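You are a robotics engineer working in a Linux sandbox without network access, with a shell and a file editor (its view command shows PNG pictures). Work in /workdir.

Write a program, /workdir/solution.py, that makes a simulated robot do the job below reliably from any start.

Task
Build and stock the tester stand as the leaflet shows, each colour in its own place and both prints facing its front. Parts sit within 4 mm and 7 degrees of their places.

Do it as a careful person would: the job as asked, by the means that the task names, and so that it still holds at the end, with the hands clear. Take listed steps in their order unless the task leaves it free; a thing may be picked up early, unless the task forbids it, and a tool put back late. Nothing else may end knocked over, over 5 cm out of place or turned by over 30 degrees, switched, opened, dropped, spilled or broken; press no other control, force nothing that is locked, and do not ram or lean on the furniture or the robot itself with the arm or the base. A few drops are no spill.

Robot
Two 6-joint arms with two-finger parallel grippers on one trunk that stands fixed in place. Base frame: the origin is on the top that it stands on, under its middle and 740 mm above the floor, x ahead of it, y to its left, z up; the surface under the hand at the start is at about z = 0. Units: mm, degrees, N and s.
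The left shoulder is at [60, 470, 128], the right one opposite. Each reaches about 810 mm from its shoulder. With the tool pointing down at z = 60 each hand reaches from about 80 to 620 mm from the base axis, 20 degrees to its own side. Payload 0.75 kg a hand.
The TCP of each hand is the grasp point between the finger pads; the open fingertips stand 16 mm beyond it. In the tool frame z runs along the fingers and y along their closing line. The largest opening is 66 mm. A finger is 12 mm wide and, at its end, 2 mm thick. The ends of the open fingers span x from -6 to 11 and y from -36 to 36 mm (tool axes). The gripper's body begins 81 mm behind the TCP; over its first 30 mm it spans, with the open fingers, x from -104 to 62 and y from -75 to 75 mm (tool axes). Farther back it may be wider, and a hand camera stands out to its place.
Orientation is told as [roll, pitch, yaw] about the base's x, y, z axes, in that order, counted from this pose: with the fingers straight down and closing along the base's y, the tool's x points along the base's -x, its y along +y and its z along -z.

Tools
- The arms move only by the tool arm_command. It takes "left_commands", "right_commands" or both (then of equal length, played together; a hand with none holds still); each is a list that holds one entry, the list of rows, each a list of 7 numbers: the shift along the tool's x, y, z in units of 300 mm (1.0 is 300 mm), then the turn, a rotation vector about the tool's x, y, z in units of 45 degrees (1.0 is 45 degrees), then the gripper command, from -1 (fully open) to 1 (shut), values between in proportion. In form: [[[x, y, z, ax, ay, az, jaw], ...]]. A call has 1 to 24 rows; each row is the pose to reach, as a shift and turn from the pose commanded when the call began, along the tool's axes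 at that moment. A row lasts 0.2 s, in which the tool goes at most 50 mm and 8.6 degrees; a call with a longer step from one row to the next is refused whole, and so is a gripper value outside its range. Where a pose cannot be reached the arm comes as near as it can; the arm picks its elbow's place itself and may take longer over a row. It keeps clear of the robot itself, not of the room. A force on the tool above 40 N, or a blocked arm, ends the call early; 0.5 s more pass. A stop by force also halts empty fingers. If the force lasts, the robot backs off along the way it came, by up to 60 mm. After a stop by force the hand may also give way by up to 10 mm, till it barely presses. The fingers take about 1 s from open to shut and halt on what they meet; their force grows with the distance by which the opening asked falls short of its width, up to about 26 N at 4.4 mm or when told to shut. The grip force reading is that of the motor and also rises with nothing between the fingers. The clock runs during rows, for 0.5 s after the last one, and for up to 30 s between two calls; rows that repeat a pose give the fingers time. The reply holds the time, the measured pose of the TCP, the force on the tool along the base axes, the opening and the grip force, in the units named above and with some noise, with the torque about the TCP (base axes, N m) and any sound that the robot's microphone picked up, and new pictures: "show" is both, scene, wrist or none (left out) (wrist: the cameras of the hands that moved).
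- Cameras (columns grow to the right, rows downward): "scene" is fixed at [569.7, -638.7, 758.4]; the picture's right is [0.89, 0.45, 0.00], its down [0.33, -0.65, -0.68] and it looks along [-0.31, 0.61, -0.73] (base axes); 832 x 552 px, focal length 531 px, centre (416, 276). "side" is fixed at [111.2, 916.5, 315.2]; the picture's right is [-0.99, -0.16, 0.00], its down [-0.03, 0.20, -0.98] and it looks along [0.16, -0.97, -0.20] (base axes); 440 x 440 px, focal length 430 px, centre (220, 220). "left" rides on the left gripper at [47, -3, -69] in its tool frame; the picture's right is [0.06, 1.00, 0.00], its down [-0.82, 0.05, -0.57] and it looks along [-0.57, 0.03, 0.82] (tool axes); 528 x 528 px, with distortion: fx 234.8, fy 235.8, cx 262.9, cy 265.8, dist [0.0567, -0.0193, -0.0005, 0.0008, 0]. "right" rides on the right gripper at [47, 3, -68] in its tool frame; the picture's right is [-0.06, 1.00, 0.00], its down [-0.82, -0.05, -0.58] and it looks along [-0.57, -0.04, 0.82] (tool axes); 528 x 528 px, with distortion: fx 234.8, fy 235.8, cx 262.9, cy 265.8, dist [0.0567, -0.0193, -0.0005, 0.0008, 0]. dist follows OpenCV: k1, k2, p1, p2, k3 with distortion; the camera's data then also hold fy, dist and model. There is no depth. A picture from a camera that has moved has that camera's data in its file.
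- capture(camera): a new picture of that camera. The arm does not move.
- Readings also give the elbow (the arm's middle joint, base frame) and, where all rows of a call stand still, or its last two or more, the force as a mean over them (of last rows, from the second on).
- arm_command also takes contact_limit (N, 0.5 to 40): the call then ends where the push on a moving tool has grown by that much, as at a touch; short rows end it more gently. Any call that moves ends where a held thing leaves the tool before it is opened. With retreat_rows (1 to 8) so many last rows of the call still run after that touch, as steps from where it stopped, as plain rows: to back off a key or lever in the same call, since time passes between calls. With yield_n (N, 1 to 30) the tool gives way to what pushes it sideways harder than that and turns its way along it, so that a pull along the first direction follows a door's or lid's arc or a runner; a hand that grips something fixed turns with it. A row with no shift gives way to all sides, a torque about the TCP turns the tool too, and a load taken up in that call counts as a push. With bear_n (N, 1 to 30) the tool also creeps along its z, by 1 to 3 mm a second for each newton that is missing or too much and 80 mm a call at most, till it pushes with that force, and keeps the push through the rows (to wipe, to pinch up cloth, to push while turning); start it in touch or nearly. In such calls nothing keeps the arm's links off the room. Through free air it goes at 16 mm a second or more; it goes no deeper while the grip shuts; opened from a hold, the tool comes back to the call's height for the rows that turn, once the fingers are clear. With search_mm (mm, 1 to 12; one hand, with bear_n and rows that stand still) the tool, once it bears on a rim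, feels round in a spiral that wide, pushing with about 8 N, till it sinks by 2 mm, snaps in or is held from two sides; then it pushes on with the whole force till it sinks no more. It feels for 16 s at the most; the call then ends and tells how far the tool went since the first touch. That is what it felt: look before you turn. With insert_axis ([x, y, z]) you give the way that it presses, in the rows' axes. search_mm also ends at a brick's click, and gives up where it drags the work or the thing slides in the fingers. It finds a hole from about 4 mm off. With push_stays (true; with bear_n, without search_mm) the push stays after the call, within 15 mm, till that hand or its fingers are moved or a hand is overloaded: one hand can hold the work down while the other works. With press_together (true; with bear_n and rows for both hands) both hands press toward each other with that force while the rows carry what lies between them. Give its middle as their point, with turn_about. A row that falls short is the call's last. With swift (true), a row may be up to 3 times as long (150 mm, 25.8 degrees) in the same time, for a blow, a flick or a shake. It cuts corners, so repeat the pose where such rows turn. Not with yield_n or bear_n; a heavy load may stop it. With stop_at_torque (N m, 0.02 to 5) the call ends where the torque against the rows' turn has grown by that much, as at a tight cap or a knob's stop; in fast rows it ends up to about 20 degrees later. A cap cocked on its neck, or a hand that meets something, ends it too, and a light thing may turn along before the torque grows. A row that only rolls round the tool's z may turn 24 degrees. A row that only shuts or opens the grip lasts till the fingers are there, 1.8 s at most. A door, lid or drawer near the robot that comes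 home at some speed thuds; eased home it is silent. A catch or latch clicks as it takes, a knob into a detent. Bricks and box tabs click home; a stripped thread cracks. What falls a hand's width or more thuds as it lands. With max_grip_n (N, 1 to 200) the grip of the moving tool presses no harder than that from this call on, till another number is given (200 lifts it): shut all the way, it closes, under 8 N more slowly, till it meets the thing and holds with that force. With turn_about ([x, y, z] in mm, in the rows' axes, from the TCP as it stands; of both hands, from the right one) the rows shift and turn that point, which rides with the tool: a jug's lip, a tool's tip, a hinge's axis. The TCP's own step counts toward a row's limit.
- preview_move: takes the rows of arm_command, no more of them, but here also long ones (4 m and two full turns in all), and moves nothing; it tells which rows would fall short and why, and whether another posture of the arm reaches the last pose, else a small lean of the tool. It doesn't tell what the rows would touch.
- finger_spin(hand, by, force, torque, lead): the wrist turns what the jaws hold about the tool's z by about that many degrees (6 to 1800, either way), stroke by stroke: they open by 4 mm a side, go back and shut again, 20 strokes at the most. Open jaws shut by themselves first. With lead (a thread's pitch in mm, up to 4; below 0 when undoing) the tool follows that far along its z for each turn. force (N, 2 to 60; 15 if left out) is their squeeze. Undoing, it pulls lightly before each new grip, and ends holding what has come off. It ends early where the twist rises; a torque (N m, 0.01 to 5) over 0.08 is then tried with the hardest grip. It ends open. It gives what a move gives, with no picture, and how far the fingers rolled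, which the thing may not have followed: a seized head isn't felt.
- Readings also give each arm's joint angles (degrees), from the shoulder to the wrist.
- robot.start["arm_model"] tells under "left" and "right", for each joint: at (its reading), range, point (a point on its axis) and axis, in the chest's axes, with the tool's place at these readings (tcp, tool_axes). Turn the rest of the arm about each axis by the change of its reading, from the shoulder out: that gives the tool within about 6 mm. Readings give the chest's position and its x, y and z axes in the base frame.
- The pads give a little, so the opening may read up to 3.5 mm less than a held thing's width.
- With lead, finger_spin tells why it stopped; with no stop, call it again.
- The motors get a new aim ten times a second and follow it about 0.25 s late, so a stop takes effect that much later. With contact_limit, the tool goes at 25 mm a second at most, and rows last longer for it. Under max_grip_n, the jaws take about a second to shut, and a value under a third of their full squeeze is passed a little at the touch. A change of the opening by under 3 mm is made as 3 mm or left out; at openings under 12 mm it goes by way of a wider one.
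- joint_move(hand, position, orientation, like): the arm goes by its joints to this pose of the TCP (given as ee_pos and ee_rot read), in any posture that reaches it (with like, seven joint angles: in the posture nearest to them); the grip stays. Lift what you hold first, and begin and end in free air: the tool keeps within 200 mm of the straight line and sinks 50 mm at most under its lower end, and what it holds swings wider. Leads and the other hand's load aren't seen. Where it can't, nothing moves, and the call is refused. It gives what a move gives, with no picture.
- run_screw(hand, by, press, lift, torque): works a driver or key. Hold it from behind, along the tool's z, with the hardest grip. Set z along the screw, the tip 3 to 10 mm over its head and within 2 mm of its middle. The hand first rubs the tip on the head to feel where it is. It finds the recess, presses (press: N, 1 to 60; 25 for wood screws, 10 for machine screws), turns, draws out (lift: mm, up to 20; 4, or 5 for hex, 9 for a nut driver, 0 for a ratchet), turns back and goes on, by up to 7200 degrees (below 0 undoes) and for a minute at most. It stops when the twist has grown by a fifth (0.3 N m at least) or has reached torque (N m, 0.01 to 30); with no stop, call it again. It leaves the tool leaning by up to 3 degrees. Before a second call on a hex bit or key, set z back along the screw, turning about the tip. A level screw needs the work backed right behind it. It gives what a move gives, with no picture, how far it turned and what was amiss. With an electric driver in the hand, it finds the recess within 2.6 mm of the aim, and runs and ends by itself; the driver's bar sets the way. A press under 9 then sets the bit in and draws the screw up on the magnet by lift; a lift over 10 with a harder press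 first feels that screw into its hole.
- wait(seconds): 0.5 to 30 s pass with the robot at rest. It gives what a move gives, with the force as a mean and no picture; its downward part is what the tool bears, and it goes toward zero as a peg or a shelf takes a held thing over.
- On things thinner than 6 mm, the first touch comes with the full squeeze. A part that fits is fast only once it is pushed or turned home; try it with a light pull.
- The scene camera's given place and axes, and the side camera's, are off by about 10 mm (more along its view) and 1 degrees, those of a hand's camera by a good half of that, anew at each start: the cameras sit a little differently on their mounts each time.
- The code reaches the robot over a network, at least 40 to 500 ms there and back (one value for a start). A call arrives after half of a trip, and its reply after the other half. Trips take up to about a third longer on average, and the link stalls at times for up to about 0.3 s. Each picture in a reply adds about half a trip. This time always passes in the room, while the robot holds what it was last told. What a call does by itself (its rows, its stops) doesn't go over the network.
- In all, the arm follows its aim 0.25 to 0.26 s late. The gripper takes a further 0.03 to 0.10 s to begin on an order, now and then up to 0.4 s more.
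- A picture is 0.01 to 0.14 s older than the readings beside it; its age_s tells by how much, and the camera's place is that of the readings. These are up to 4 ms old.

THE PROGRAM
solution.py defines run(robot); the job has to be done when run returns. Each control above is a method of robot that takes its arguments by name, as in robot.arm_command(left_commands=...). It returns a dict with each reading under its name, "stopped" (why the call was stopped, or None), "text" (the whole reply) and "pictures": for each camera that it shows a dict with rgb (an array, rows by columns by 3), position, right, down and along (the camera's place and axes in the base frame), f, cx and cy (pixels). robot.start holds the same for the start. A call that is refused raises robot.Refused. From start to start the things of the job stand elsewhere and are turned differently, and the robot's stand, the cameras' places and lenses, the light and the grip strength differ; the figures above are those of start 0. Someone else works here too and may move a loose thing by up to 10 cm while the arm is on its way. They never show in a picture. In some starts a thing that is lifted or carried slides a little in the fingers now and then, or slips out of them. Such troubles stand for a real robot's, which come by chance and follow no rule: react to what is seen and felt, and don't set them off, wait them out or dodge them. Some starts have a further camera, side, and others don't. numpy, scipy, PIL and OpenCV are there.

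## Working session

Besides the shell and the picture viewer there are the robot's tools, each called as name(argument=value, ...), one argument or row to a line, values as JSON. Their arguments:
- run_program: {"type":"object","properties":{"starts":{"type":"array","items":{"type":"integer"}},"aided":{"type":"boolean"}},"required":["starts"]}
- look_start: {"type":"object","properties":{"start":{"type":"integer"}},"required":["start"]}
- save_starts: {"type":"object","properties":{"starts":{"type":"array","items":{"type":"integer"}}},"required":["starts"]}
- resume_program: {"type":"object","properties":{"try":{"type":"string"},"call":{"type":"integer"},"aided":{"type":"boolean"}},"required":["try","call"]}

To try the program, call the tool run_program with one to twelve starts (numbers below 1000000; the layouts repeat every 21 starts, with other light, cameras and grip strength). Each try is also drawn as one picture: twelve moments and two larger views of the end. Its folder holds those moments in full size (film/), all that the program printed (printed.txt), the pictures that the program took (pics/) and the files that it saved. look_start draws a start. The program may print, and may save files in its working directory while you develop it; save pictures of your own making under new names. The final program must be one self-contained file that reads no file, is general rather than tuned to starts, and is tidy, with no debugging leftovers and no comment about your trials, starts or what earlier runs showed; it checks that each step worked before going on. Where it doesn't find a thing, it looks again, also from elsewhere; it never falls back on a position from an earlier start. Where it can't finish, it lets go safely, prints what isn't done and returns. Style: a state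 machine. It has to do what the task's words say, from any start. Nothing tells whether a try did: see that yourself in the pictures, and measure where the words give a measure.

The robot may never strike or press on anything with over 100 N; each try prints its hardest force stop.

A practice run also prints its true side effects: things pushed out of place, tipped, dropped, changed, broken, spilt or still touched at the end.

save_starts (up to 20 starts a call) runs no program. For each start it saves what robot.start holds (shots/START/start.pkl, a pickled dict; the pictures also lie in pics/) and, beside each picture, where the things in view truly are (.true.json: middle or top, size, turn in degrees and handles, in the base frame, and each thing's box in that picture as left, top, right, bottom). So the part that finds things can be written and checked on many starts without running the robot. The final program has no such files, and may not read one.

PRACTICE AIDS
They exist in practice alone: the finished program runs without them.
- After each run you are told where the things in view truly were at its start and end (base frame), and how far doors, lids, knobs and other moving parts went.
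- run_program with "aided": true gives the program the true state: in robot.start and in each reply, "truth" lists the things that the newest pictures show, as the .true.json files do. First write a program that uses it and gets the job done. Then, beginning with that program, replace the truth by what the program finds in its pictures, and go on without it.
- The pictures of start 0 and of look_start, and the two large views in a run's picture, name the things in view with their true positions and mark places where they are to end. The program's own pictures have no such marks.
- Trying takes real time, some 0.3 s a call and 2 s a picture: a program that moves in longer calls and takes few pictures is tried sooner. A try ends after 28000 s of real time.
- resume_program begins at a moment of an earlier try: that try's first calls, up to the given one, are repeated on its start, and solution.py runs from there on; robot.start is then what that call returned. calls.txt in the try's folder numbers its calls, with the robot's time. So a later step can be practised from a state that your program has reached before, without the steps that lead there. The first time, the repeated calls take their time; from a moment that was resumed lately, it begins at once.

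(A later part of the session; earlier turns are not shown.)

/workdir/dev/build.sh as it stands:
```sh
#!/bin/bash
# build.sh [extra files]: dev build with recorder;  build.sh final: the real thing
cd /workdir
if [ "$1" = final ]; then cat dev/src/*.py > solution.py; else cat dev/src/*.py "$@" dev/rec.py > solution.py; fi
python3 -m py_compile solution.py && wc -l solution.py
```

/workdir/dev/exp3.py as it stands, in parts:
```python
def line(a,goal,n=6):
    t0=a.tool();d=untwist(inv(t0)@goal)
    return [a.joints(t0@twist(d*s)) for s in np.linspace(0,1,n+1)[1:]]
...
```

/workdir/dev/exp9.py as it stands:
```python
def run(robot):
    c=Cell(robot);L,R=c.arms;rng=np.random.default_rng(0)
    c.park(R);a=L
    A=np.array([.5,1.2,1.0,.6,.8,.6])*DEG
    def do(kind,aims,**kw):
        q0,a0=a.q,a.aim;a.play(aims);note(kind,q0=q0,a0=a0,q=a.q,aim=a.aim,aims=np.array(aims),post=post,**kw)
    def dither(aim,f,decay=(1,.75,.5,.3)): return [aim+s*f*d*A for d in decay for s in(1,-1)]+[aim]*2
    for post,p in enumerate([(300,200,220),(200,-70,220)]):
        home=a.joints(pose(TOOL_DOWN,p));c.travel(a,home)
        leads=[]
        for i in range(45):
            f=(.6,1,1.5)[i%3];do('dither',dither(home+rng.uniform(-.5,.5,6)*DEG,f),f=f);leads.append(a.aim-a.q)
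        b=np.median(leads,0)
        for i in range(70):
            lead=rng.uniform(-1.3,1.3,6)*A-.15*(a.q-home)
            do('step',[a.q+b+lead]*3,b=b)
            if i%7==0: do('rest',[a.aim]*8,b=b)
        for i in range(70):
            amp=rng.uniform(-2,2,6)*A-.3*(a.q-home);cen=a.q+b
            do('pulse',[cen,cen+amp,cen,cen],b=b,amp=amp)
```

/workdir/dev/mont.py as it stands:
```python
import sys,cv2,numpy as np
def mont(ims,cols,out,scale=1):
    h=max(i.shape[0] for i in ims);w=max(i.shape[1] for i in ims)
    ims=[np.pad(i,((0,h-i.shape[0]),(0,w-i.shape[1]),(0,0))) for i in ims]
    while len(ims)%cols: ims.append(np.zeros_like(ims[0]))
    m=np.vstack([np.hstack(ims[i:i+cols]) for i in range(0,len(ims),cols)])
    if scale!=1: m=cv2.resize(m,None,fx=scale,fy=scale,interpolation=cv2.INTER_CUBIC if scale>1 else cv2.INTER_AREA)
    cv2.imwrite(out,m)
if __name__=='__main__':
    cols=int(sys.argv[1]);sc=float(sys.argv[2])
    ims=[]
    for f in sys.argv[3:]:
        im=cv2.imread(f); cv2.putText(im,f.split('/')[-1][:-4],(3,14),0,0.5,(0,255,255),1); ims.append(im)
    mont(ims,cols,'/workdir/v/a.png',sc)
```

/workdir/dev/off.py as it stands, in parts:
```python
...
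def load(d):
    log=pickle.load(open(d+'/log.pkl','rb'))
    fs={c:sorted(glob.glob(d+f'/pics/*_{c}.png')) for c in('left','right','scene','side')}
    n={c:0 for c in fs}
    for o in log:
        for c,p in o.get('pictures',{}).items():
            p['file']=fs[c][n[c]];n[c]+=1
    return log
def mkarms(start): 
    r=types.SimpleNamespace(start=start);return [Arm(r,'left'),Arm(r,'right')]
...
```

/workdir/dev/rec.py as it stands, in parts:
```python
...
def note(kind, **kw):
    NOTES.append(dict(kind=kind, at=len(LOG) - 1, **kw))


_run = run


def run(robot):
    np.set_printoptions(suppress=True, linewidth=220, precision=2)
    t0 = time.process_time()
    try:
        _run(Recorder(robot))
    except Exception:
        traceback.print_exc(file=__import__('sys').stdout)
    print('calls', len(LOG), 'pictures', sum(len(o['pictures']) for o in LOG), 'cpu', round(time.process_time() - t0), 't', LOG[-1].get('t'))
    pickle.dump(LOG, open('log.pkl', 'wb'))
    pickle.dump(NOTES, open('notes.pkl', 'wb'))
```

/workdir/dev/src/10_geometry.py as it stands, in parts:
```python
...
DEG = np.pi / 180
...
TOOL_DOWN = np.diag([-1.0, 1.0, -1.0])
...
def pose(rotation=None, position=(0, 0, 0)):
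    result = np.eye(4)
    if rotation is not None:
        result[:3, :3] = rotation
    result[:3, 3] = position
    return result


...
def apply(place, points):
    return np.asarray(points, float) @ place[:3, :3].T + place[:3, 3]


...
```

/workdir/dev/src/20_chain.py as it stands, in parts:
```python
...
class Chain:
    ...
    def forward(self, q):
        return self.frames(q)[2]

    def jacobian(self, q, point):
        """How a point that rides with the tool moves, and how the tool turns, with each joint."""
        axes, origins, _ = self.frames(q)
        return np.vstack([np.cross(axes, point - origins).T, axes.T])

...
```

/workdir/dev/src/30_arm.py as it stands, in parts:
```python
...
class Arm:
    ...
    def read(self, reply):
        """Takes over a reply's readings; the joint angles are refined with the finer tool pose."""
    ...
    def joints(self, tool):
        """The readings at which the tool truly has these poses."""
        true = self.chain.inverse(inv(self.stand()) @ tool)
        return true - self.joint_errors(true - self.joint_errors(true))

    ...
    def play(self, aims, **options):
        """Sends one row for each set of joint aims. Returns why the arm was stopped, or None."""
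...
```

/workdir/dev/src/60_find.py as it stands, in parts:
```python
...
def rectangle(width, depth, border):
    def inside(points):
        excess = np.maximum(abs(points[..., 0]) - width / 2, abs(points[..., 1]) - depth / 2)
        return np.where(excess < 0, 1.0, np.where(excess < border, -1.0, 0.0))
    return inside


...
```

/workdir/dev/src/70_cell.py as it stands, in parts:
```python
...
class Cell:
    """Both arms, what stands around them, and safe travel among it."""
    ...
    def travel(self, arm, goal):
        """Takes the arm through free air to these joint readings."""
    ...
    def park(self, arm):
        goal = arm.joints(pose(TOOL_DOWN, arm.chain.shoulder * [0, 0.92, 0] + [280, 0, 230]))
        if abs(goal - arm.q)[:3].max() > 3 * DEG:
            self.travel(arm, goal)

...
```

run_program(
  starts=[4,12,13],
  aided=true,
)

```text
start 4: the program ran to its end; ended at 10 s after 5 calls; force stops 0; side effects: none; picture: runs/014_start4/film.png
truly, at the start (base frame, mm): tester plinth middle [161.0, 20.0, 11.0], turned 82.0 degrees; side panel middle [216.0, 340.0, 38.0], turned -90.0 degrees; side panel middle [216.0, 260.0, 38.0], turned -90.0 degrees; header card middle [381.0, 300.0, 72.0], turned -90.0 degrees; front strip middle [306.0, 300.0, 22.0], turned -90.0 degrees; lipstick deck middle [375.0, -210.0, 17.0], turned -88.0 degrees; beige lipstick middle [488.0, -399.0, 37.0], turned 58.0 degrees; pink lipstick middle [160.0, -195.0, 37.0], turned -90.0 degrees; orange lipstick middle [299.0, 32.0, 37.0], turned 29.0 degrees; red lipstick middle [178.0, -241.0, 37.0], turned -101.0 degrees; purple lipstick middle [159.0, -337.0, 37.0], turned 145.0 degrees; brown lipstick middle [300.0, -149.0, 37.0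], turned 28.0 degrees; green balm pot middle [58.0, -190.0, 14.0], turned 25.0 degrees; yellow balm pot middle [317.0, -405.0, 14.0], turned -136.0 degrees; blue balm pot middle [280.0, -258.0, 14.0], turned 106.0 degrees; leaflet middle [574.0, 24.0, 133.0], turned -87.0 degrees
truly, at the end (base frame, mm): tester plinth middle [161.0, 20.0, 11.0], turned 82.0 degrees; side panel middle [216.0, 340.0, 38.0], turned -90.0 degrees; side panel middle [216.0, 260.0, 38.0], turned -90.0 degrees; header card middle [381.0, 300.0, 72.0], turned -90.0 degrees; front strip middle [306.0, 300.0, 22.0], turned -90.0 degrees; lipstick deck middle [375.0, -210.0, 17.0], turned -88.0 degrees; beige lipstick middle [488.0, -399.0, 37.0], turned 58.0 degrees; pink lipstick middle [160.0, -195.0, 37.0], turned -90.0 degrees; orange lipstick middle [299.0, 32.0, 37.0], turned 29.0 degrees; red lipstick middle [178.0, -241.0, 37.0], turned -101.0 degrees; purple lipstick middle [159.0, -337.0, 37.0], turned 145.0 degrees; brown lipstick middle [300.0, -149.0, 37.0], turned 28.0 degrees; green balm pot middle [58.0, -190.0, 14.0], turned 25.0 degrees; yellow balm pot middle [317.0, -405.0, 14.0], turned -136.0 degrees; blue balm pot middle [280.0, -258.0, 14.0], turned 106.0 degrees; wooden rest middle [375.0, -210.0, 7.0], turned -88.0 degrees
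Traceback (most recent call last):
  File "solution.py", line 1250, in run
    _run(Recorder(robot))
    ~~~~^^^^^^^^^^^^^^^^^
  File "solution.py", line 1200, in run
    f=(.6,1,1.5)[i%3];do('dither',dither(home+rng.uniform(-.5,.5,6)*DEG,f),f=f);leads.append(a.aim-a.q)
                      ~~^^^^^^^^^^^^^^^^^^^^^^^^^^^^^^^^^^^^^^^^^^^^^^^^^^^^^^^
  File "solution.py", line 1194, in do
    q0,a0=a.q,a.aim;a.play(aims);note(kind,q0=q0,a0=a0,q=a.q,aim=a.aim,aims=np.array(aims),post=post,**kw)
                    ~~~~~~^^^^^^
  File "solution.py", line 290, in play
    reply = self.robot.arm_command(**{self.name + "_commands": [rows]}, **options)
  File "solution.py", line 1230, in call
    o = getattr(self._robot, name)(**kw)
Refused: row 2 steps farther than a row can; nothing moved
calls 5 pictures 4 cpu 0 t 9.8

start 12: the program ran to its end; ended at 11 s after 5 calls; force stops 0; side effects: none; picture: runs/014_start12/film.png
truly, at the start (base frame, mm): tester plinth middle [257.0, 34.0, 11.0], turned 14.0 degrees; side panel middle [266.0, 340.0, 38.0], turned -90.0 degrees; side panel middle [266.0, 260.0, 38.0], turned -90.0 degrees; header card middle [431.0, 300.0, 72.0], turned -90.0 degrees; front strip middle [356.0, 300.0, 22.0], turned -90.0 degrees; lipstick deck middle [466.0, -207.0, 17.0], turned -90.0 degrees; beige lipstick middle [510.0, -375.0, 37.0], turned 20.0 degrees; pink lipstick middle [366.0, -156.0, 37.0], turned -55.0 degrees; orange lipstick middle [249.0, -198.0, 37.0], turned 44.0 degrees; red lipstick middle [336.0, 190.0, 37.0], turned 150.0 degrees; purple lipstick middle [293.0, -231.0, 37.0], turned 50.0 degrees; brown lipstick middle [139.0, -116.0, 37.0], turned 44.0 degrees; green balm pot middle [473.0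, 15.0, 14.0], turned 57.0 degrees; yellow balm pot middle [108.0, -240.0, 14.0], turned -72.0 degrees; blue balm pot middle [308.0, -378.0, 14.0], turned 137.0 degrees; wooden rest middle [466.0, -207.0, 7.0], turned -90.0 degrees
truly, at the end (base frame, mm): tester plinth middle [257.0, 34.0, 11.0], turned 14.0 degrees; side panel middle [266.0, 340.0, 38.0], turned -90.0 degrees; side panel middle [266.0, 260.0, 38.0], turned -90.0 degrees; header card middle [431.0, 300.0, 72.0], turned -90.0 degrees; front strip middle [356.0, 300.0, 22.0], turned -90.0 degrees; lipstick deck middle [466.0, -207.0, 17.0], turned -90.0 degrees; beige lipstick middle [510.0, -375.0, 37.0], turned 20.0 degrees; pink lipstick middle [366.0, -156.0, 37.0], turned -55.0 degrees; orange lipstick middle [249.0, -198.0, 37.0], turned 44.0 degrees; red lipstick middle [336.0, 190.0, 37.0], turned 150.0 degrees; purple lipstick middle [293.0, -231.0, 37.0], turned 50.0 degrees; brown lipstick middle [139.0, -116.0, 37.0], turned 44.0 degrees; green balm pot middle [473.0, 15.0, 14.0], turned 57.0 degrees; yellow balm pot middle [108.0, -240.0, 14.0], turned -72.0 degrees; blue balm pot middle [308.0, -378.0, 14.0], turned 137.0 degrees; wooden rest middle [466.0, -207.0, 7.0], turned -90.0 degrees
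Traceback (most recent call last):
  File "solution.py", line 1250, in run
    _run(Recorder(robot))
    ~~~~^^^^^^^^^^^^^^^^^
  File "solution.py", line 1200, in run
    f=(.6,1,1.5)[i%3];do('dither',dither(home+rng.uniform(-.5,.5,6)*DEG,f),f=f);leads.append(a.aim-a.q)
                      ~~^^^^^^^^^^^^^^^^^^^^^^^^^^^^^^^^^^^^^^^^^^^^^^^^^^^^^^^
  File "solution.py", line 1194, in do
    q0,a0=a.q,a.aim;a.play(aims);note(kind,q0=q0,a0=a0,q=a.q,aim=a.aim,aims=np.array(aims),post=post,**kw)
                    ~~~~~~^^^^^^
  File "solution.py", line 290, in play
    reply = self.robot.arm_command(**{self.name + "_commands": [rows]}, **options)
  File "solution.py", line 1230, in call
    o = getattr(self._robot, name)(**kw)
Refused: row 2 steps farther than a row can; nothing moved
calls 5 pictures 4 cpu 0 t 10.4

start 13: the program ran to its end; ended at 10 s after 5 calls; force stops 0; side effects: none; picture: runs/014_start13/film.png
truly, at the start (base frame, mm): tester plinth middle [313.0, 9.0, 11.0], turned -90.0 degrees; side panel middle [266.0, 340.0, 38.0], turned -90.0 degrees; side panel middle [266.0, 260.0, 38.0], turned -90.0 degrees; header card middle [431.0, 300.0, 72.0], turned -90.0 degrees; front strip middle [356.0, 300.0, 22.0], turned -90.0 degrees; lipstick deck middle [468.0, -201.0, 17.0], turned -90.0 degrees; beige lipstick middle [391.0, -243.0, 37.0], turned -150.0 degrees; pink lipstick middle [450.0, -39.0, 37.0], turned 8.0 degrees; orange lipstick middle [169.0, -207.0, 37.0], turned -124.0 degrees; red lipstick middle [291.0, -309.0, 37.0], turned -67.0 degrees; purple lipstick middle [94.0, 30.0, 37.0], turned -50.0 degrees; brown lipstick middle [165.0, -2.0, 37.0], turned -144.0 degrees; green balm pot middle [404.0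, -369.0, 14.0], turned 130.0 degrees; yellow balm pot middle [141.0, -315.0, 14.0], turned 53.0 degrees; blue balm pot middle [325.0, -412.0, 14.0], turned 26.0 degrees; leaflet middle [631.0, 52.0, 133.0], turned -91.0 degrees
truly, at the end (base frame, mm): tester plinth middle [313.0, 9.0, 11.0], turned -90.0 degrees; side panel middle [266.0, 340.0, 38.0], turned -90.0 degrees; side panel middle [266.0, 260.0, 38.0], turned -90.0 degrees; header card middle [431.0, 300.0, 72.0], turned -90.0 degrees; front strip middle [356.0, 300.0, 22.0], turned -90.0 degrees; lipstick deck middle [468.0, -201.0, 17.0], turned -90.0 degrees; beige lipstick middle [391.0, -243.0, 37.0], turned -150.0 degrees; pink lipstick middle [450.0, -39.0, 37.0], turned 8.0 degrees; orange lipstick middle [169.0, -207.0, 37.0], turned -124.0 degrees; red lipstick middle [291.0, -309.0, 37.0], turned -67.0 degrees; purple lipstick middle [94.0, 30.0, 37.0], turned -50.0 degrees; brown lipstick middle [165.0, -2.0, 37.0], turned -144.0 degrees; green balm pot middle [404.0, -369.0, 14.0], turned 130.0 degrees; yellow balm pot middle [141.0, -315.0, 14.0], turned 53.0 degrees; blue balm pot middle [325.0, -412.0, 14.0], turned 26.0 degrees; wooden rest middle [468.0, -201.0, 7.0], turned -90.0 degrees
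Traceback (most recent call last):
  File "solution.py", line 1250, in run
    _run(Recorder(robot))
    ~~~~^^^^^^^^^^^^^^^^^
  File "solution.py", line 1200, in run
    f=(.6,1,1.5)[i%3];do('dither',dither(home+rng.uniform(-.5,.5,6)*DEG,f),f=f);leads.append(a.aim-a.q)
                      ~~^^^^^^^^^^^^^^^^^^^^^^^^^^^^^^^^^^^^^^^^^^^^^^^^^^^^^^^
  File "solution.py", line 1194, in do
    q0,a0=a.q,a.aim;a.play(aims);note(kind,q0=q0,a0=a0,q=a.q,aim=a.aim,aims=np.array(aims),post=post,**kw)
                    ~~~~~~^^^^^^
  File "solution.py", line 290, in play
    reply = self.robot.arm_command(**{self.name + "_commands": [rows]}, **options)
  File "solution.py", line 1230, in call
    o = getattr(self._robot, name)(**kw)
Refused: row 2 steps farther than a row can; nothing moved
calls 5 pictures 4 cpu 0 t 9.8
```

```bash
cd /workdir && sed -i 's/A=np.array(\[.5,1.2,1.0,.6,.8,.6\])\*DEG/A=np.array([.5,1.2,-1.0,.6,.8,.6])*DEG/; s/a.play(aims);note/a.play(aims,swift=True) if kind=="pulse" else a.play(aims);note/' dev/exp9.py && sed -i 's/,swift=True) if kind=="pulse" else a.play(aims)/)/; s/rng.uniform(-2,2,6)/rng.uniform(-1.8,1.8,6)/' dev/exp9.py && python3 - <<'EOF'
p='/workdir/dev/rec.py';s=open(p).read()
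s=s.replace('''_run = run
''','''_run = run
_print = print


def print(*a):
    with open('out.txt', 'a') as f:
        _print(*a, file=f)
''').replace("traceback.print_exc(file=__import__('sys').stdout)","print(traceback.format_exc())\n        _print(traceback.format_exc()[-300:])").replace("    print('calls'","    _print('calls'")
open(p,'w').write(s)
EOF
dev/build.sh dev/exp9.py
```

```text
1262 solution.py
```

run_program(
  starts=[4,12,13],
  aided=true,
)

```text
start 4: the program ran to its end; ended at 702 s after 393 calls; force stops 0; side effects: none; picture: runs/015_start4/film.png
truly, at the start (base frame, mm): tester plinth middle [161.0, 20.0, 11.0], turned 82.0 degrees; side panel middle [216.0, 340.0, 38.0], turned -90.0 degrees; side panel middle [216.0, 260.0, 38.0], turned -90.0 degrees; header card middle [381.0, 300.0, 72.0], turned -90.0 degrees; front strip middle [306.0, 300.0, 22.0], turned -90.0 degrees; lipstick deck middle [375.0, -210.0, 17.0], turned -88.0 degrees; beige lipstick middle [488.0, -399.0, 37.0], turned 58.0 degrees; pink lipstick middle [160.0, -195.0, 37.0], turned -90.0 degrees; orange lipstick middle [299.0, 32.0, 37.0], turned 29.0 degrees; red lipstick middle [178.0, -241.0, 37.0], turned -101.0 degrees; purple lipstick middle [159.0, -337.0, 37.0], turned 145.0 degrees; brown lipstick middle [300.0, -149.0, 37.0], turned 28.0 degrees; green balm pot middle [58.0, -190.0, 14.0], turned 25.0 degrees; yellow balm pot middle [317.0, -405.0, 14.0], turned -136.0 degrees; blue balm pot middle [280.0, -258.0, 14.0], turned 106.0 degrees; leaflet middle [574.0, 24.0, 133.0], turned -87.0 degrees
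truly, at the end (base frame, mm): tester plinth middle [161.0, 20.0, 11.0], turned 82.0 degrees; side panel middle [216.0, 340.0, 38.0], turned -90.0 degrees; side panel middle [216.0, 260.0, 38.0], turned -90.0 degrees; header card middle [381.0, 300.0, 72.0], turned -90.0 degrees; front strip middle [306.0, 300.0, 22.0], turned -90.0 degrees; lipstick deck middle [375.0, -210.0, 17.0], turned -88.0 degrees; beige lipstick middle [488.0, -399.0, 37.0], turned 58.0 degrees; pink lipstick middle [160.0, -195.0, 37.0], turned -90.0 degrees; orange lipstick middle [299.0, 32.0, 37.0], turned 29.0 degrees; red lipstick middle [178.0, -241.0, 37.0], turned -101.0 degrees; purple lipstick middle [159.0, -337.0, 37.0], turned 145.0 degrees; brown lipstick middle [300.0, -149.0, 37.0], turned 28.0 degrees; green balm pot middle [58.0, -190.0, 14.0], turned 25.0 degrees; yellow balm pot middle [317.0, -405.0, 14.0], turned -136.0 degrees; blue balm pot middle [280.0, -258.0, 14.0], turned 106.0 degrees; wooden rest middle [375.0, -210.0, 7.0], turned -88.0 degrees
calls 394 pictures 4 cpu 3 t 702.3

start 12: the program ran to its end; ended at 709 s after 393 calls; force stops 0; side effects: none; picture: runs/015_start12/film.png
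truly, at the start (base frame, mm): tester plinth middle [257.0, 34.0, 11.0], turned 14.0 degrees; side panel middle [266.0, 340.0, 38.0], turned -90.0 degrees; side panel middle [266.0, 260.0, 38.0], turned -90.0 degrees; header card middle [431.0, 300.0, 72.0], turned -90.0 degrees; front strip middle [356.0, 300.0, 22.0], turned -90.0 degrees; lipstick deck middle [466.0, -207.0, 17.0], turned -90.0 degrees; beige lipstick middle [510.0, -375.0, 37.0], turned 20.0 degrees; pink lipstick middle [366.0, -156.0, 37.0], turned -55.0 degrees; orange lipstick middle [249.0, -198.0, 37.0], turned 44.0 degrees; red lipstick middle [336.0, 190.0, 37.0], turned 150.0 degrees; purple lipstick middle [293.0, -231.0, 37.0], turned 50.0 degrees; brown lipstick middle [139.0, -116.0, 37.0], turned 44.0 degrees; green balm pot middle [473.0, 15.0, 14.0], turned 57.0 degrees; yellow balm pot middle [108.0, -240.0, 14.0], turned -72.0 degrees; blue balm pot middle [308.0, -378.0, 14.0], turned 137.0 degrees; wooden rest middle [466.0, -207.0, 7.0], turned -90.0 degrees
truly, at the end (base frame, mm): tester plinth middle [257.0, 34.0, 11.0], turned 14.0 degrees; side panel middle [266.0, 340.0, 38.0], turned -90.0 degrees; side panel middle [266.0, 260.0, 38.0], turned -90.0 degrees; header card middle [431.0, 300.0, 72.0], turned -90.0 degrees; front strip middle [356.0, 300.0, 22.0], turned -90.0 degrees; lipstick deck middle [466.0, -207.0, 17.0], turned -90.0 degrees; beige lipstick middle [510.0, -375.0, 37.0], turned 20.0 degrees; pink lipstick middle [366.0, -156.0, 37.0], turned -55.0 degrees; orange lipstick middle [249.0, -198.0, 37.0], turned 44.0 degrees; red lipstick middle [336.0, 190.0, 37.0], turned 150.0 degrees; purple lipstick middle [293.0, -231.0, 37.0], turned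 50.0 degrees; brown lipstick middle [139.0, -116.0, 37.0], turned 44.0 degrees; green balm pot middle [473.0, 15.0, 14.0], turned 57.0 degrees; yellow balm pot middle [108.0, -240.0, 14.0], turned -72.0 degrees; blue balm pot middle [308.0, -378.0, 14.0], turned 137.0 degrees; wooden rest middle [466.0, -207.0, 7.0], turned -90.0 degrees
calls 394 pictures 4 cpu 3 t 709.1

start 13: the program ran to its end; ended at 635 s after 393 calls; force stops 0; side effects: none; picture: runs/015_start13/film.png
truly, at the start (base frame, mm): tester plinth middle [313.0, 9.0, 11.0], turned -90.0 degrees; side panel middle [266.0, 340.0, 38.0], turned -90.0 degrees; side panel middle [266.0, 260.0, 38.0], turned -90.0 degrees; header card middle [431.0, 300.0, 72.0], turned -90.0 degrees; front strip middle [356.0, 300.0, 22.0], turned -90.0 degrees; lipstick deck middle [468.0, -201.0, 17.0], turned -90.0 degrees; beige lipstick middle [391.0, -243.0, 37.0], turned -150.0 degrees; pink lipstick middle [450.0, -39.0, 37.0], turned 8.0 degrees; orange lipstick middle [169.0, -207.0, 37.0], turned -124.0 degrees; red lipstick middle [291.0, -309.0, 37.0], turned -67.0 degrees; purple lipstick middle [94.0, 30.0, 37.0], turned -50.0 degrees; brown lipstick middle [165.0, -2.0, 37.0], turned -144.0 degrees; green balm pot middle [404.0, -369.0, 14.0], turned 130.0 degrees; yellow balm pot middle [141.0, -315.0, 14.0], turned 53.0 degrees; blue balm pot middle [325.0, -412.0, 14.0], turned 26.0 degrees; leaflet middle [631.0, 52.0, 133.0], turned -91.0 degrees
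truly, at the end (base frame, mm): tester plinth middle [313.0, 9.0, 11.0], turned -90.0 degrees; side panel middle [266.0, 340.0, 38.0], turned -90.0 degrees; side panel middle [266.0, 260.0, 38.0], turned -90.0 degrees; header card middle [431.0, 300.0, 72.0], turned -90.0 degrees; front strip middle [356.0, 300.0, 22.0], turned -90.0 degrees; lipstick deck middle [468.0, -201.0, 17.0], turned -90.0 degrees; beige lipstick middle [391.0, -243.0, 37.0], turned -150.0 degrees; pink lipstick middle [450.0, -39.0, 37.0], turned 8.0 degrees; orange lipstick middle [169.0, -207.0, 37.0], turned -124.0 degrees; red lipstick middle [291.0, -309.0, 37.0], turned -67.0 degrees; purple lipstick middle [94.0, 30.0, 37.0], turned -50.0 degrees; brown lipstick middle [165.0, -2.0, 37.0], turned -144.0 degrees; green balm pot middle [404.0, -369.0, 14.0], turned 130.0 degrees; yellow balm pot middle [141.0, -315.0, 14.0], turned 53.0 degrees; blue balm pot middle [325.0, -412.0, 14.0], turned 26.0 degrees; wooden rest middle [468.0, -201.0, 7.0], turned -90.0 degrees
calls 394 pictures 4 cpu 3 t 635.4
```

```bash
cd /workdir; python3 -c "import matplotlib; print(matplotlib.__version__)"; cat > dev/plot.py <<'EOF'
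import cv2,numpy as np
COL=[(255,0,0),(0,140,0),(0,0,255),(0,160,200),(200,0,200),(100,100,100)]
def scatter(series,xr,yr,title='',size=(300,240),step=.5):
    w,h=size;im=np.full((h,w,3),255,'u1')
    X=lambda x:int((x-xr[0])/(xr[1]-xr[0])*w);Y=lambda y:int(h-(y-yr[0])/(yr[1]-yr[0])*h)
    for g in np.arange(-40,41)*step:
        c=(0,0,0) if g==0 else (220,220,220)
        cv2.line(im,(X(g),0),(X(g),h),c,1);cv2.line(im,(0,Y(g)),(w,Y(g)),c,1)
    for k,(x,y) in enumerate(series):
        for a,b in zip(x,y): cv2.circle(im,(X(a),Y(b)),1,COL[k%6],-1)
    cv2.putText(im,title,(3,12),0,.45,(0,0,0));cv2.rectangle(im,(0,0),(w-1,h-1),(0,0,0))
    return im
EOF
cat > dev/t_x.py <<'EOF'
from off import *
from plot import scatter
N=[pickle.load(open(f'runs/015_start{s}/notes.pkl','rb')) for s in(4,12,13)]
ims=[]
def get(ns,kind,post,f): return np.array([f(n) for n in ns if n['kind']==kind and n['post']==post])/DEG
for post in(0,1):
  for j in range(6):
    ims.append(scatter([(get(ns,'step',post,lambda n:n['aim']-n['q0'])[:,j],get(ns,'step',post,lambda n:n['q']-n['q0'])[:,j]) for ns in N],(-2,2),(-1.6,1.6),f'step p{post} j{j}'))
for post in(0,1):
  for j in range(6):
    ims.append(scatter([(get(ns,'pulse',post,lambda n:n['amp'])[:,j],get(ns,'pulse',post,lambda n:n['q']-n['q0'])[:,j]) for ns in N],(-2,2),(-1.6,1.6),f'pulse p{post} j{j}'))
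mont(ims,6,'v/a.png')
for ns in N:
  for post in(0,1):
    print('post',post,'rest',abs(get(ns,'rest',post,lambda n:n['q']-n['q0'])).mean(0))
    L=get(ns,'dither',post,lambda n:n['aim']-n['q'])
    for k in range(3): print('   dither',k,L[k::3].mean(0),L[k::3].std(0))
EOF
python3 dev/t_x.py
```

```text
post 0 rest [0.01 0.04 0.05 0.01 0.03 0.  ]
   dither 0 [-0.16  0.34 -0.39  0.18  0.2  -0.17] [0.11 0.18 0.12 0.08 0.12 0.14]
   dither 1 [-0.17  0.28 -0.42  0.26  0.22 -0.18] [0.07 0.11 0.18 0.09 0.14 0.13]
   dither 2 [-0.13  0.37 -0.51  0.21  0.32 -0.07] [0.06 0.15 0.18 0.08 0.15 0.11]
post 1 rest [0.01 0.08 0.29 0.03 0.18 0.01]
   dither 0 [ 0.39  4.35 -8.81 -0.26  4.57  0.25] [0.13 1.39 2.75 0.14 1.47 0.22]
   dither 1 [ 0.44  4.34 -9.44 -0.25  4.86  0.31] [0.13 1.46 3.21 0.1  1.72 0.19]
   dither 2 [  0.43   4.71 -10.31  -0.24   5.34   0.31] [0.14 1.32 2.33 0.09 1.22 0.15]
post 0 rest [0.02 0.03 0.05 0.02 0.03 0.03]
   dither 0 [ 0.05 -0.01 -0.19 -0.05  0.12  0.1 ] [0.11 0.18 0.21 0.06 0.13 0.17]
   dither 1 [ 0.11 -0.07 -0.14 -0.04  0.14  0.14] [0.06 0.13 0.16 0.04 0.11 0.1 ]
   dither 2 [ 0.08  0.03 -0.25 -0.    0.12  0.1 ] [0.09 0.1  0.16 0.09 0.15 0.15]
post 1 rest [0.01 0.06 0.14 0.02 0.1  0.01]
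   dither 0 [ 0.49  2.09 -5.18 -0.16  2.8   0.28] [0.06 0.98 2.42 0.09 1.34 0.12]
   dither 1 [ 0.5   2.58 -6.59 -0.18  3.58  0.29] [0.07 0.83 1.97 0.07 1.05 0.1 ]
   dither 2 [ 0.52  2.6  -6.07 -0.13  3.27  0.28] [0.1  0.75 1.53 0.1  0.81 0.12]
post 0 rest [0.01 0.04 0.03 0.02 0.02 0.01]
   dither 0 [-0.11  0.44 -0.57  0.24  0.26 -0.03] [0.09 0.22 0.22 0.07 0.13 0.15]
   dither 1 [-0.12  0.32 -0.53  0.21  0.31 -0.13] [0.08 0.15 0.16 0.04 0.11 0.12]
   dither 2 [-0.13  0.46 -0.63  0.22  0.34 -0.11] [0.09 0.15 0.17 0.06 0.15 0.13]
post 1 rest [0.03 0.06 0.15 0.05 0.06 0.  ]
   dither 0 [ 0.39  2.97 -7.37 -0.55  3.56  0.15] [0.16 1.23 3.43 0.11 1.67 0.16]
   dither 1 [ 0.46  3.18 -8.01 -0.54  3.92  0.25] [0.14 1.29 3.27 0.1  1.56 0.1 ]
   dither 2 [ 0.43  3.29 -7.84 -0.51  3.8   0.12] [0.12 1.36 3.76 0.14 1.83 0.1 ]Traceback (most recent call last):
  File "<string>", line 1, in <module>
    import matplotlib; print(matplotlib.__version__)
    ^^^^^^^^^^^^^^^^^
ModuleNotFoundError: No module named 'matplotlib'
```

View /workdir/v/a.png

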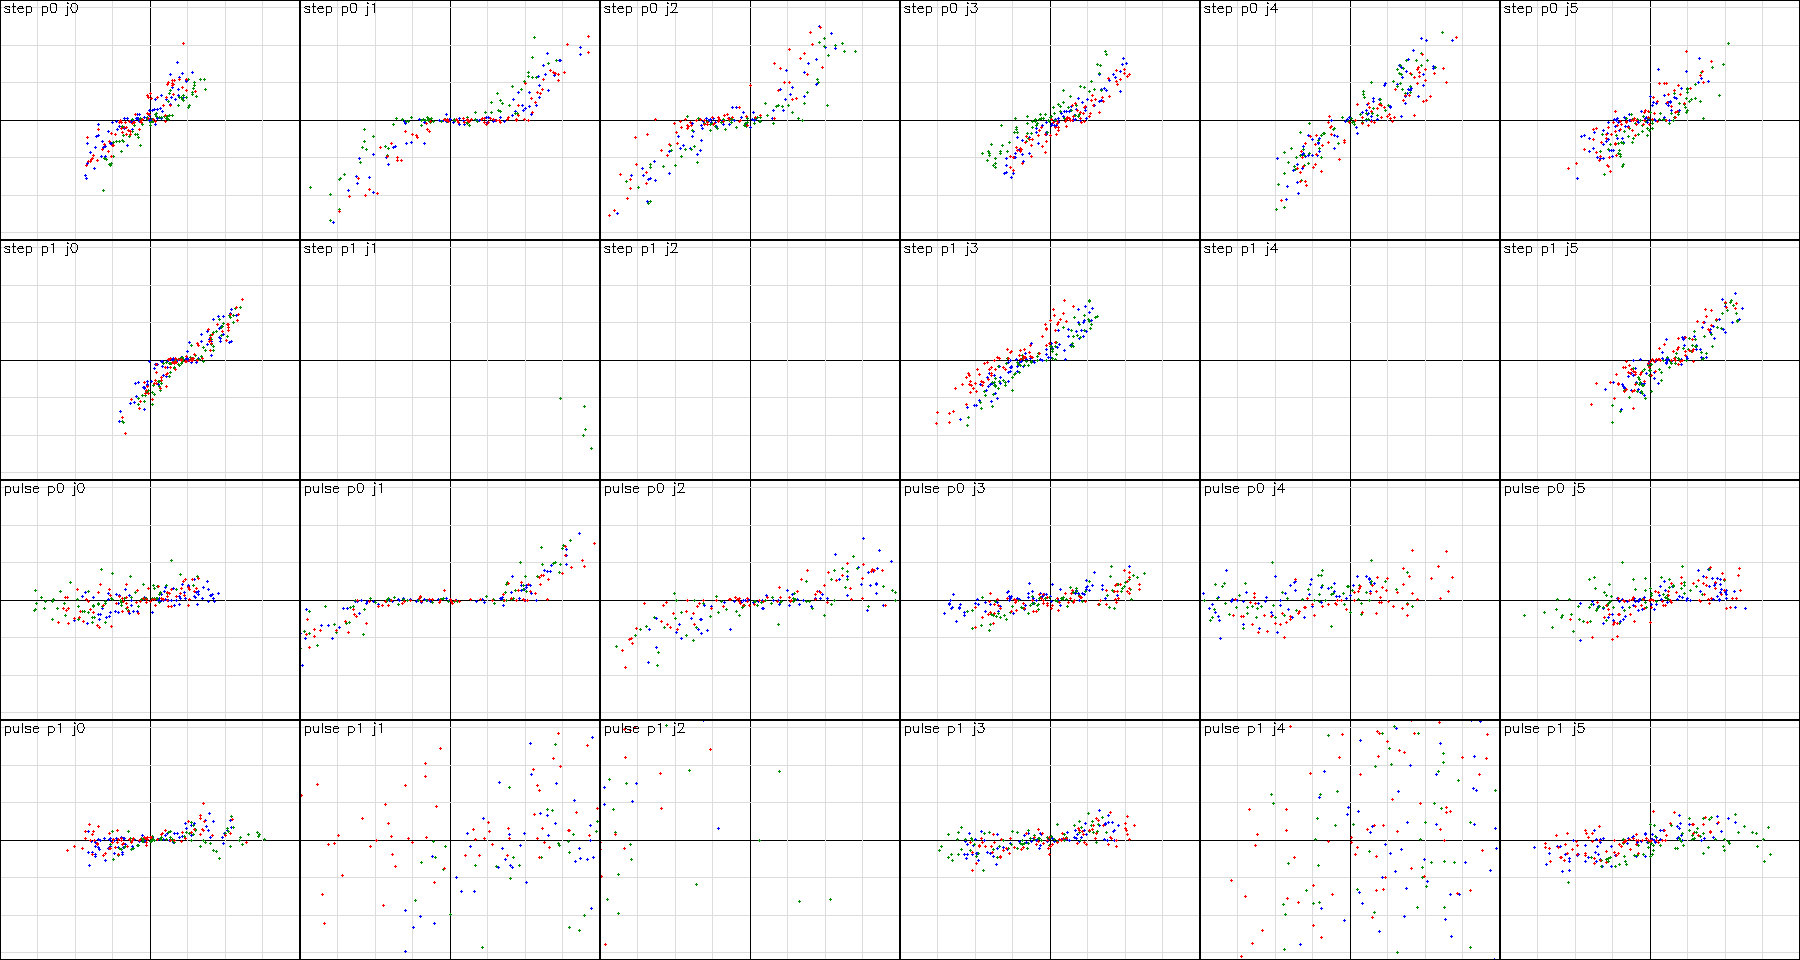

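```bash
cd /workdir && cat > dev/t_x.py <<'EOF'
from off import *
from plot import scatter
N=[pickle.load(open(f'runs/015_start{s}/notes.pkl','rb')) for s in(4,12,13)]
a=mkarms(load('runs/015_start4')[0])[0]
def get(ns,kind,post,f): return np.array([f(n) for n in ns if n['kind']==kind and n['post']==post])/DEG
ims=[]
for ns in N:
    L=get(ns,'dither',0,lambda n:n['aim']-n['q']);r=L-L.mean(0)
    print('lag1',(r[1:]*r[:-1]).mean(0)/r.var(0))
    J=a.chain.jacobian(ns[0]['q'],apply(a.chain.forward(ns[0]['q']),(0,0,50)))
    print('cart',((r*DEG)@J.T).std(0)/np.repeat([1,DEG],3),'indep',np.sqrt((J**2)@(r*DEG).var(0))/np.repeat([1,DEG],3))
    print(np.corrcoef(r.T))
for j in range(6):
    ims.append(scatter([(get(ns,'dither',0,lambda n:n['aim'])[:,j]-get(ns,'dither',0,lambda n:n['aim'])[:,j].mean(),get(ns,'dither',0,lambda n:n['q'])[:,j]-get(ns,'dither',0,lambda n:n['aim'])[:,j].mean()) for ns in N],(-.8,.8),(-1,1),f'q vs aim j{j}',step=.088))
for j in range(6):
    ims.append(scatter([(np.arange(45)/10,get(ns,'dither',0,lambda n:n['aim']-n['q'])[:,j]) for ns in N],(0,4.5),(-1,1),f'lead vs t j{j}'))
mont(ims,6,'v/a.png')
print(load('runs/015_start4')[10]['text'])
EOF
python3 dev/t_x.py
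```

```text
lag1 [-0.02  0.08 -0.15  0.17  0.05 -0.02]
cart [0.74 0.63 1.11 0.15 0.14 0.11] indep [0.83 0.87 1.33 0.21 0.2  0.16]
[[ 1.   -0.22 -0.24 -0.27  0.05  0.6 ]
 [-0.22  1.   -0.3   0.16 -0.06 -0.04]
 [-0.24 -0.3   1.    0.17 -0.45 -0.18]
 [-0.27  0.16  0.17  1.   -0.28 -0.27]
 [ 0.05 -0.06 -0.45 -0.28  1.    0.1 ]
 [ 0.6  -0.04 -0.18 -0.27  0.1   1.  ]]
lag1 [ 0.13 -0.01 -0.03 -0.02  0.03  0.06]
cart [0.63 0.79 1.01 0.14 0.13 0.11] indep [0.83 0.87 1.34 0.21 0.19 0.17]
[[ 1.    0.08  0.12 -0.26  0.06  0.7 ]
 [ 0.08  1.   -0.42 -0.07  0.05 -0.02]
 [ 0.12 -0.42  1.   -0.05 -0.44  0.28]
 [-0.26 -0.07 -0.05  1.    0.19 -0.24]
 [ 0.06  0.05 -0.44  0.19  1.    0.01]
 [ 0.7  -0.02  0.28 -0.24  0.01  1.  ]]
lag1 [-0.14 -0.03  0.13 -0.06 -0.12 -0.26]
cart [0.67 0.68 1.04 0.12 0.13 0.12] indep [0.83 0.87 1.53 0.22 0.2  0.17]
[[ 1.   -0.02  0.17 -0.39 -0.09  0.54]
 [-0.02  1.   -0.55  0.04  0.14  0.35]
 [ 0.17 -0.55  1.   -0.25 -0.55 -0.08]
 [-0.39  0.04 -0.25  1.   -0.03 -0.31]
 [-0.09  0.14 -0.55 -0.03  1.   -0.03]
 [ 0.54  0.35 -0.08 -0.31 -0.03  1.  ]]
t: 26.1
left_ee_pos: [301.1, 202.7, 219.4]
left_ee_rot: [-0.1, -0.6, 0.0]
left_contact_force: [-1.0, 1.7, -2.2]
left_ft_torque: [-0.14, -0.06, -0.05]
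left_finger_gap: 65.9
left_finger_force: 0.0
left_joint angles: [48.1, -0.2, 0.0, 91.9, -0.3, 87.8, 48.1]
left_elbow: [99.0, 426.1, 428.0]
right_ee_pos: [278.6, -433.5, 227.7]
right_ee_rot: [0.4, -0.5, -0.1]
right_contact_force: [1.3, -0.2, 0.7]
right_ft_torque: [0.03, 0.02, -0.01]
right_finger_gap: 65.9
right_finger_force: 0.0
right_joint angles: [9.2, -26.4, 0.0, 115.6, 0.3, 90.3, 9.3]
right_elbow: [-18.9, -483.0, 422.9]
left joints allow a turn about the tool's z of: [220.0, -120.0]
chest position: [-0.1, 0.0, 128.1]
chest axes: [[1.0, 0.0, 0.0], [0.0, 1.0, 0.0], [0.0, 0.0, 1.0]]
```

View /workdir/v/a.png

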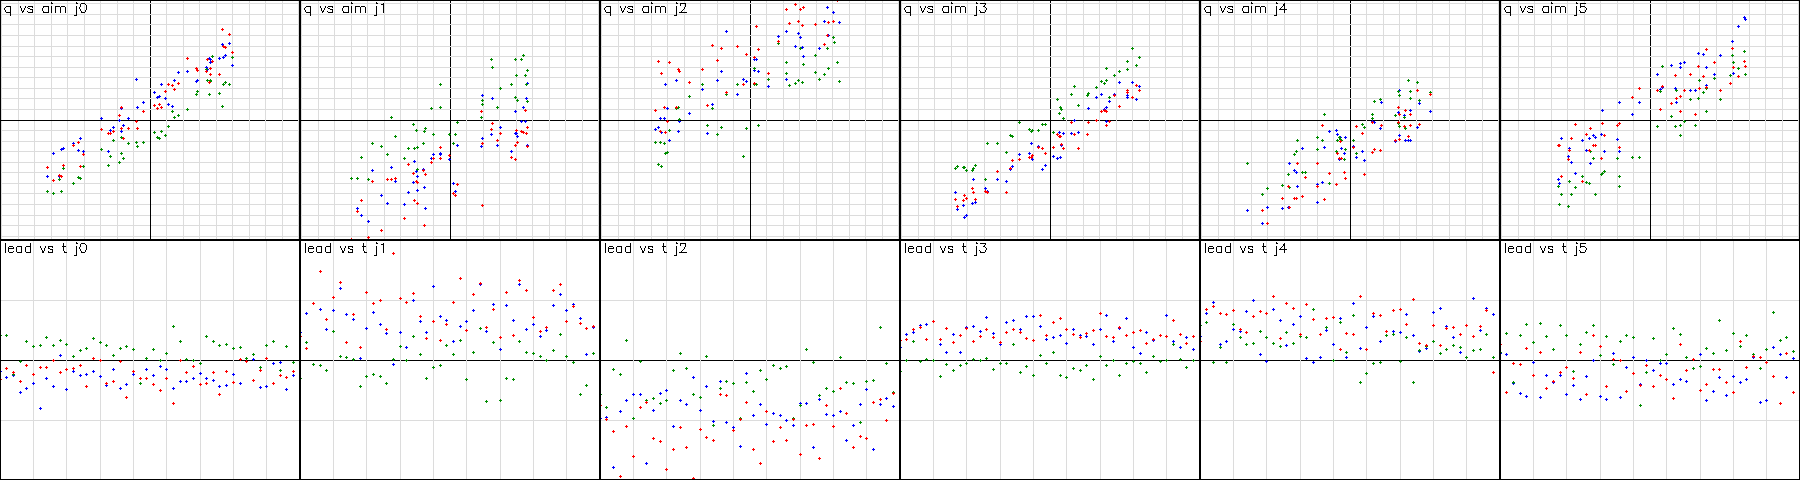

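```bash
cd /workdir && cat > dev/exp9.py <<'EOF'
def run(robot):
    c=Cell(robot);L,R=c.arms;rng=np.random.default_rng(0)
    c.park(R);a=L
    home=a.joints(pose(TOOL_DOWN,(300,200,220)))
    def do(kind,aims,**kw):
        q0,a0=a.q,a.aim;a.play(aims);note(kind,q0=q0,a0=a0,q=a.q,aim=a.aim,force=a.force,**kw)
    d=np.array([1,-.3,-.3,1,1,1])*DEG
    for step,rows,n in((.03,2,25),(.1,2,25),(.1,8,20),(.3,2,25),(.8,2,14)):
        c.travel(a,home-d*step*n/2-d*2);a.play([a.aim+2*d]*3)
        for i in range(n): do('creep',[a.aim+step*d]*rows,step=step,rows=rows)
    c.travel(a,home-d*6)
    for i in range(22):
        aim=home+d*(i*.4-4);T=a.chain.forward(aim)
        r=robot.joint_move(hand='left',position=T[:3,3].tolist(),orientation=Rotation.from_matrix(T[:3,:3]@TOOL_DOWN.T).as_euler('xyz',degrees=True).tolist())
        q0=a.q;a.read(r);a.aim=aim;note('jm',q0=q0,q=a.q,aim=aim,force=a.force,t=r['t'])
    print(r['text'])
    for i in range(14): do('creep',[a.aim+.3*d]*2,step=.31,rows=2)
EOF
dev/build.sh dev/exp9.py
```

```text
1259 solution.py
```

run_program(
  starts=[13],
  aided=true,
)

```text
start 13: the program ran to its end; ended at 177 s after 157 calls; force stops 0; side effects: none; picture: runs/016_start13/film.png
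truly, at the start (base frame, mm): tester plinth middle [313.0, 9.0, 11.0], turned -90.0 degrees; side panel middle [266.0, 340.0, 38.0], turned -90.0 degrees; side panel middle [266.0, 260.0, 38.0], turned -90.0 degrees; header card middle [431.0, 300.0, 72.0], turned -90.0 degrees; front strip middle [356.0, 300.0, 22.0], turned -90.0 degrees; lipstick deck middle [468.0, -201.0, 17.0], turned -90.0 degrees; beige lipstick middle [391.0, -243.0, 37.0], turned -150.0 degrees; pink lipstick middle [450.0, -39.0, 37.0], turned 8.0 degrees; orange lipstick middle [169.0, -207.0, 37.0], turned -124.0 degrees; red lipstick middle [291.0, -309.0, 37.0], turned -67.0 degrees; purple lipstick middle [94.0, 30.0, 37.0], turned -50.0 degrees; brown lipstick middle [165.0, -2.0, 37.0], turned -144.0 degrees; green balm pot middle [404.0, -369.0, 14.0], turned 130.0 degrees; yellow balm pot middle [141.0, -315.0, 14.0], turned 53.0 degrees; blue balm pot middle [325.0, -412.0, 14.0], turned 26.0 degrees; leaflet middle [631.0, 52.0, 133.0], turned -91.0 degrees
truly, at the end (base frame, mm): tester plinth middle [313.0, 9.0, 11.0], turned -90.0 degrees; side panel middle [266.0, 340.0, 38.0], turned -90.0 degrees; side panel middle [266.0, 260.0, 38.0], turned -90.0 degrees; header card middle [431.0, 300.0, 72.0], turned -90.0 degrees; front strip middle [356.0, 300.0, 22.0], turned -90.0 degrees; lipstick deck middle [468.0, -201.0, 17.0], turned -90.0 degrees; beige lipstick middle [391.0, -243.0, 37.0], turned -150.0 degrees; pink lipstick middle [450.0, -39.0, 37.0], turned 8.0 degrees; orange lipstick middle [169.0, -207.0, 37.0], turned -124.0 degrees; red lipstick middle [291.0, -309.0, 37.0], turned -67.0 degrees; purple lipstick middle [94.0, 30.0, 37.0], turned -50.0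 degrees; brown lipstick middle [165.0, -2.0, 37.0], turned -144.0 degrees; green balm pot middle [404.0, -369.0, 14.0], turned 130.0 degrees; yellow balm pot middle [141.0, -315.0, 14.0], turned 53.0 degrees; blue balm pot middle [325.0, -412.0, 14.0], turned 26.0 degrees; wooden rest middle [468.0, -201.0, 7.0], turned -90.0 degrees
calls 158 pictures 4 cpu 1 t 176.7
```

```bash
cd /workdir && cat > dev/t_x.py <<'EOF'
from off import *
ns=pickle.load(open('runs/016_start13/notes.pkl','rb'))
for key in [(.03,2),(.1,2),(.1,8),(.3,2),(.8,2),None,(.31,2)]:
    s=[n for n in ns if (n['kind']=='jm' if key is None else (n.get('step'),n.get('rows'))==key)][3:]
    L=np.array([n['aim']-n['q'] for n in s])/DEG
    print(key,L.mean(0),np.diff(L,axis=0).std(0)/1.41)
    print('     j5',L[:,5])
print([n['t'] for n in ns if n['kind']=='jm'][:5])
EOF
python3 dev/t_x.py; tail -4 runs/016_start13/out.txt
```

```text
(0.03, 2) [-0.34  0.08 -0.53  0.45  0.28 -0.1 ] [0.05 0.01 0.01 0.09 0.05 0.05]
     j5 [ 0.05  0.08  0.12  0.02  0.05  0.08 -0.07 -0.06 -0.14 -0.11 -0.24 -0.22 -0.31 -0.26 -0.23 -0.21 -0.17 -0.14 -0.11 -0.11 -0.08 -0.18]
(0.1, 2) [-0.41  0.08 -0.71  0.46  0.47 -0.28] [0.07 0.02 0.03 0.15 0.1  0.08]
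     j5 [-0.57 -0.46 -0.39 -0.31 -0.3  -0.29 -0.27 -0.49 -0.39 -0.29 -0.18 -0.09 -0.19 -0.4  -0.28 -0.19 -0.17 -0.12 -0.   -0.19 -0.31 -0.26]
(0.1, 8) [-0.45  0.24 -0.73  0.52  0.38 -0.26] [0.07 0.02 0.03 0.13 0.09 0.08]
     j5 [-0.27 -0.41 -0.47 -0.47 -0.55 -0.44 -0.34 -0.35 -0.25 -0.15 -0.18 -0.25 -0.14 -0.04  0.05  0.02 -0.25]
(0.3, 2) [-0.36  0.04 -1.07  0.44  0.47 -0.16] [0.11 0.05 0.05 0.14 0.14 0.13]
     j5 [-0.41 -0.24 -0.19 -0.12 -0.16  0.07 -0.23 -0.01 -0.12 -0.11 -0.14 -0.1   0.08 -0.33 -0.24  0.04 -0.02 -0.04 -0.32 -0.42 -0.2  -0.42]
(0.8, 2) [-0.58 -0.19 -1.    0.38  0.45 -0.37] [0.1  0.09 0.08 0.15 0.13 0.1 ]
     j5 [ 0.02 -0.21 -0.42 -0.46 -0.21 -0.4  -0.44 -0.51 -0.43 -0.45 -0.52]
None [ 0.06 -1.36 -0.84  0.24  0.22  0.15] [0.12 0.06 0.06 0.13 0.1  0.14]
     j5 [ 0.25  0.08  0.26 -0.03  0.31  0.24  0.16 -0.23 -0.17  0.15  0.3   0.13 -0.02  0.15  0.24  0.11  0.38  0.26  0.37]
(0.31, 2) [ 0.06 -1.29 -0.91  0.27  0.37  0.11] [0.1  0.05 0.06 0.14 0.09 0.09]
     j5 [ 0.12  0.06  0.26  0.26  0.23  0.25  0.04  0.14  0.06 -0.13 -0.04]
[147.1, 147.8, 148.6, 149.4, 150.2]
right_joint angles: [9.5, -26.9, 0.0, 115.5, 0.6, 90.9, 9.6]
right_elbow: [-20.9, -483.9, 423.2]
chest position: [-0.0, 0.0, 128.0]
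chest axes: [[1.0, 0.0, 0.0], [0.0, 1.0, 0.0], [0.0, 0.0, 1.0]]
```

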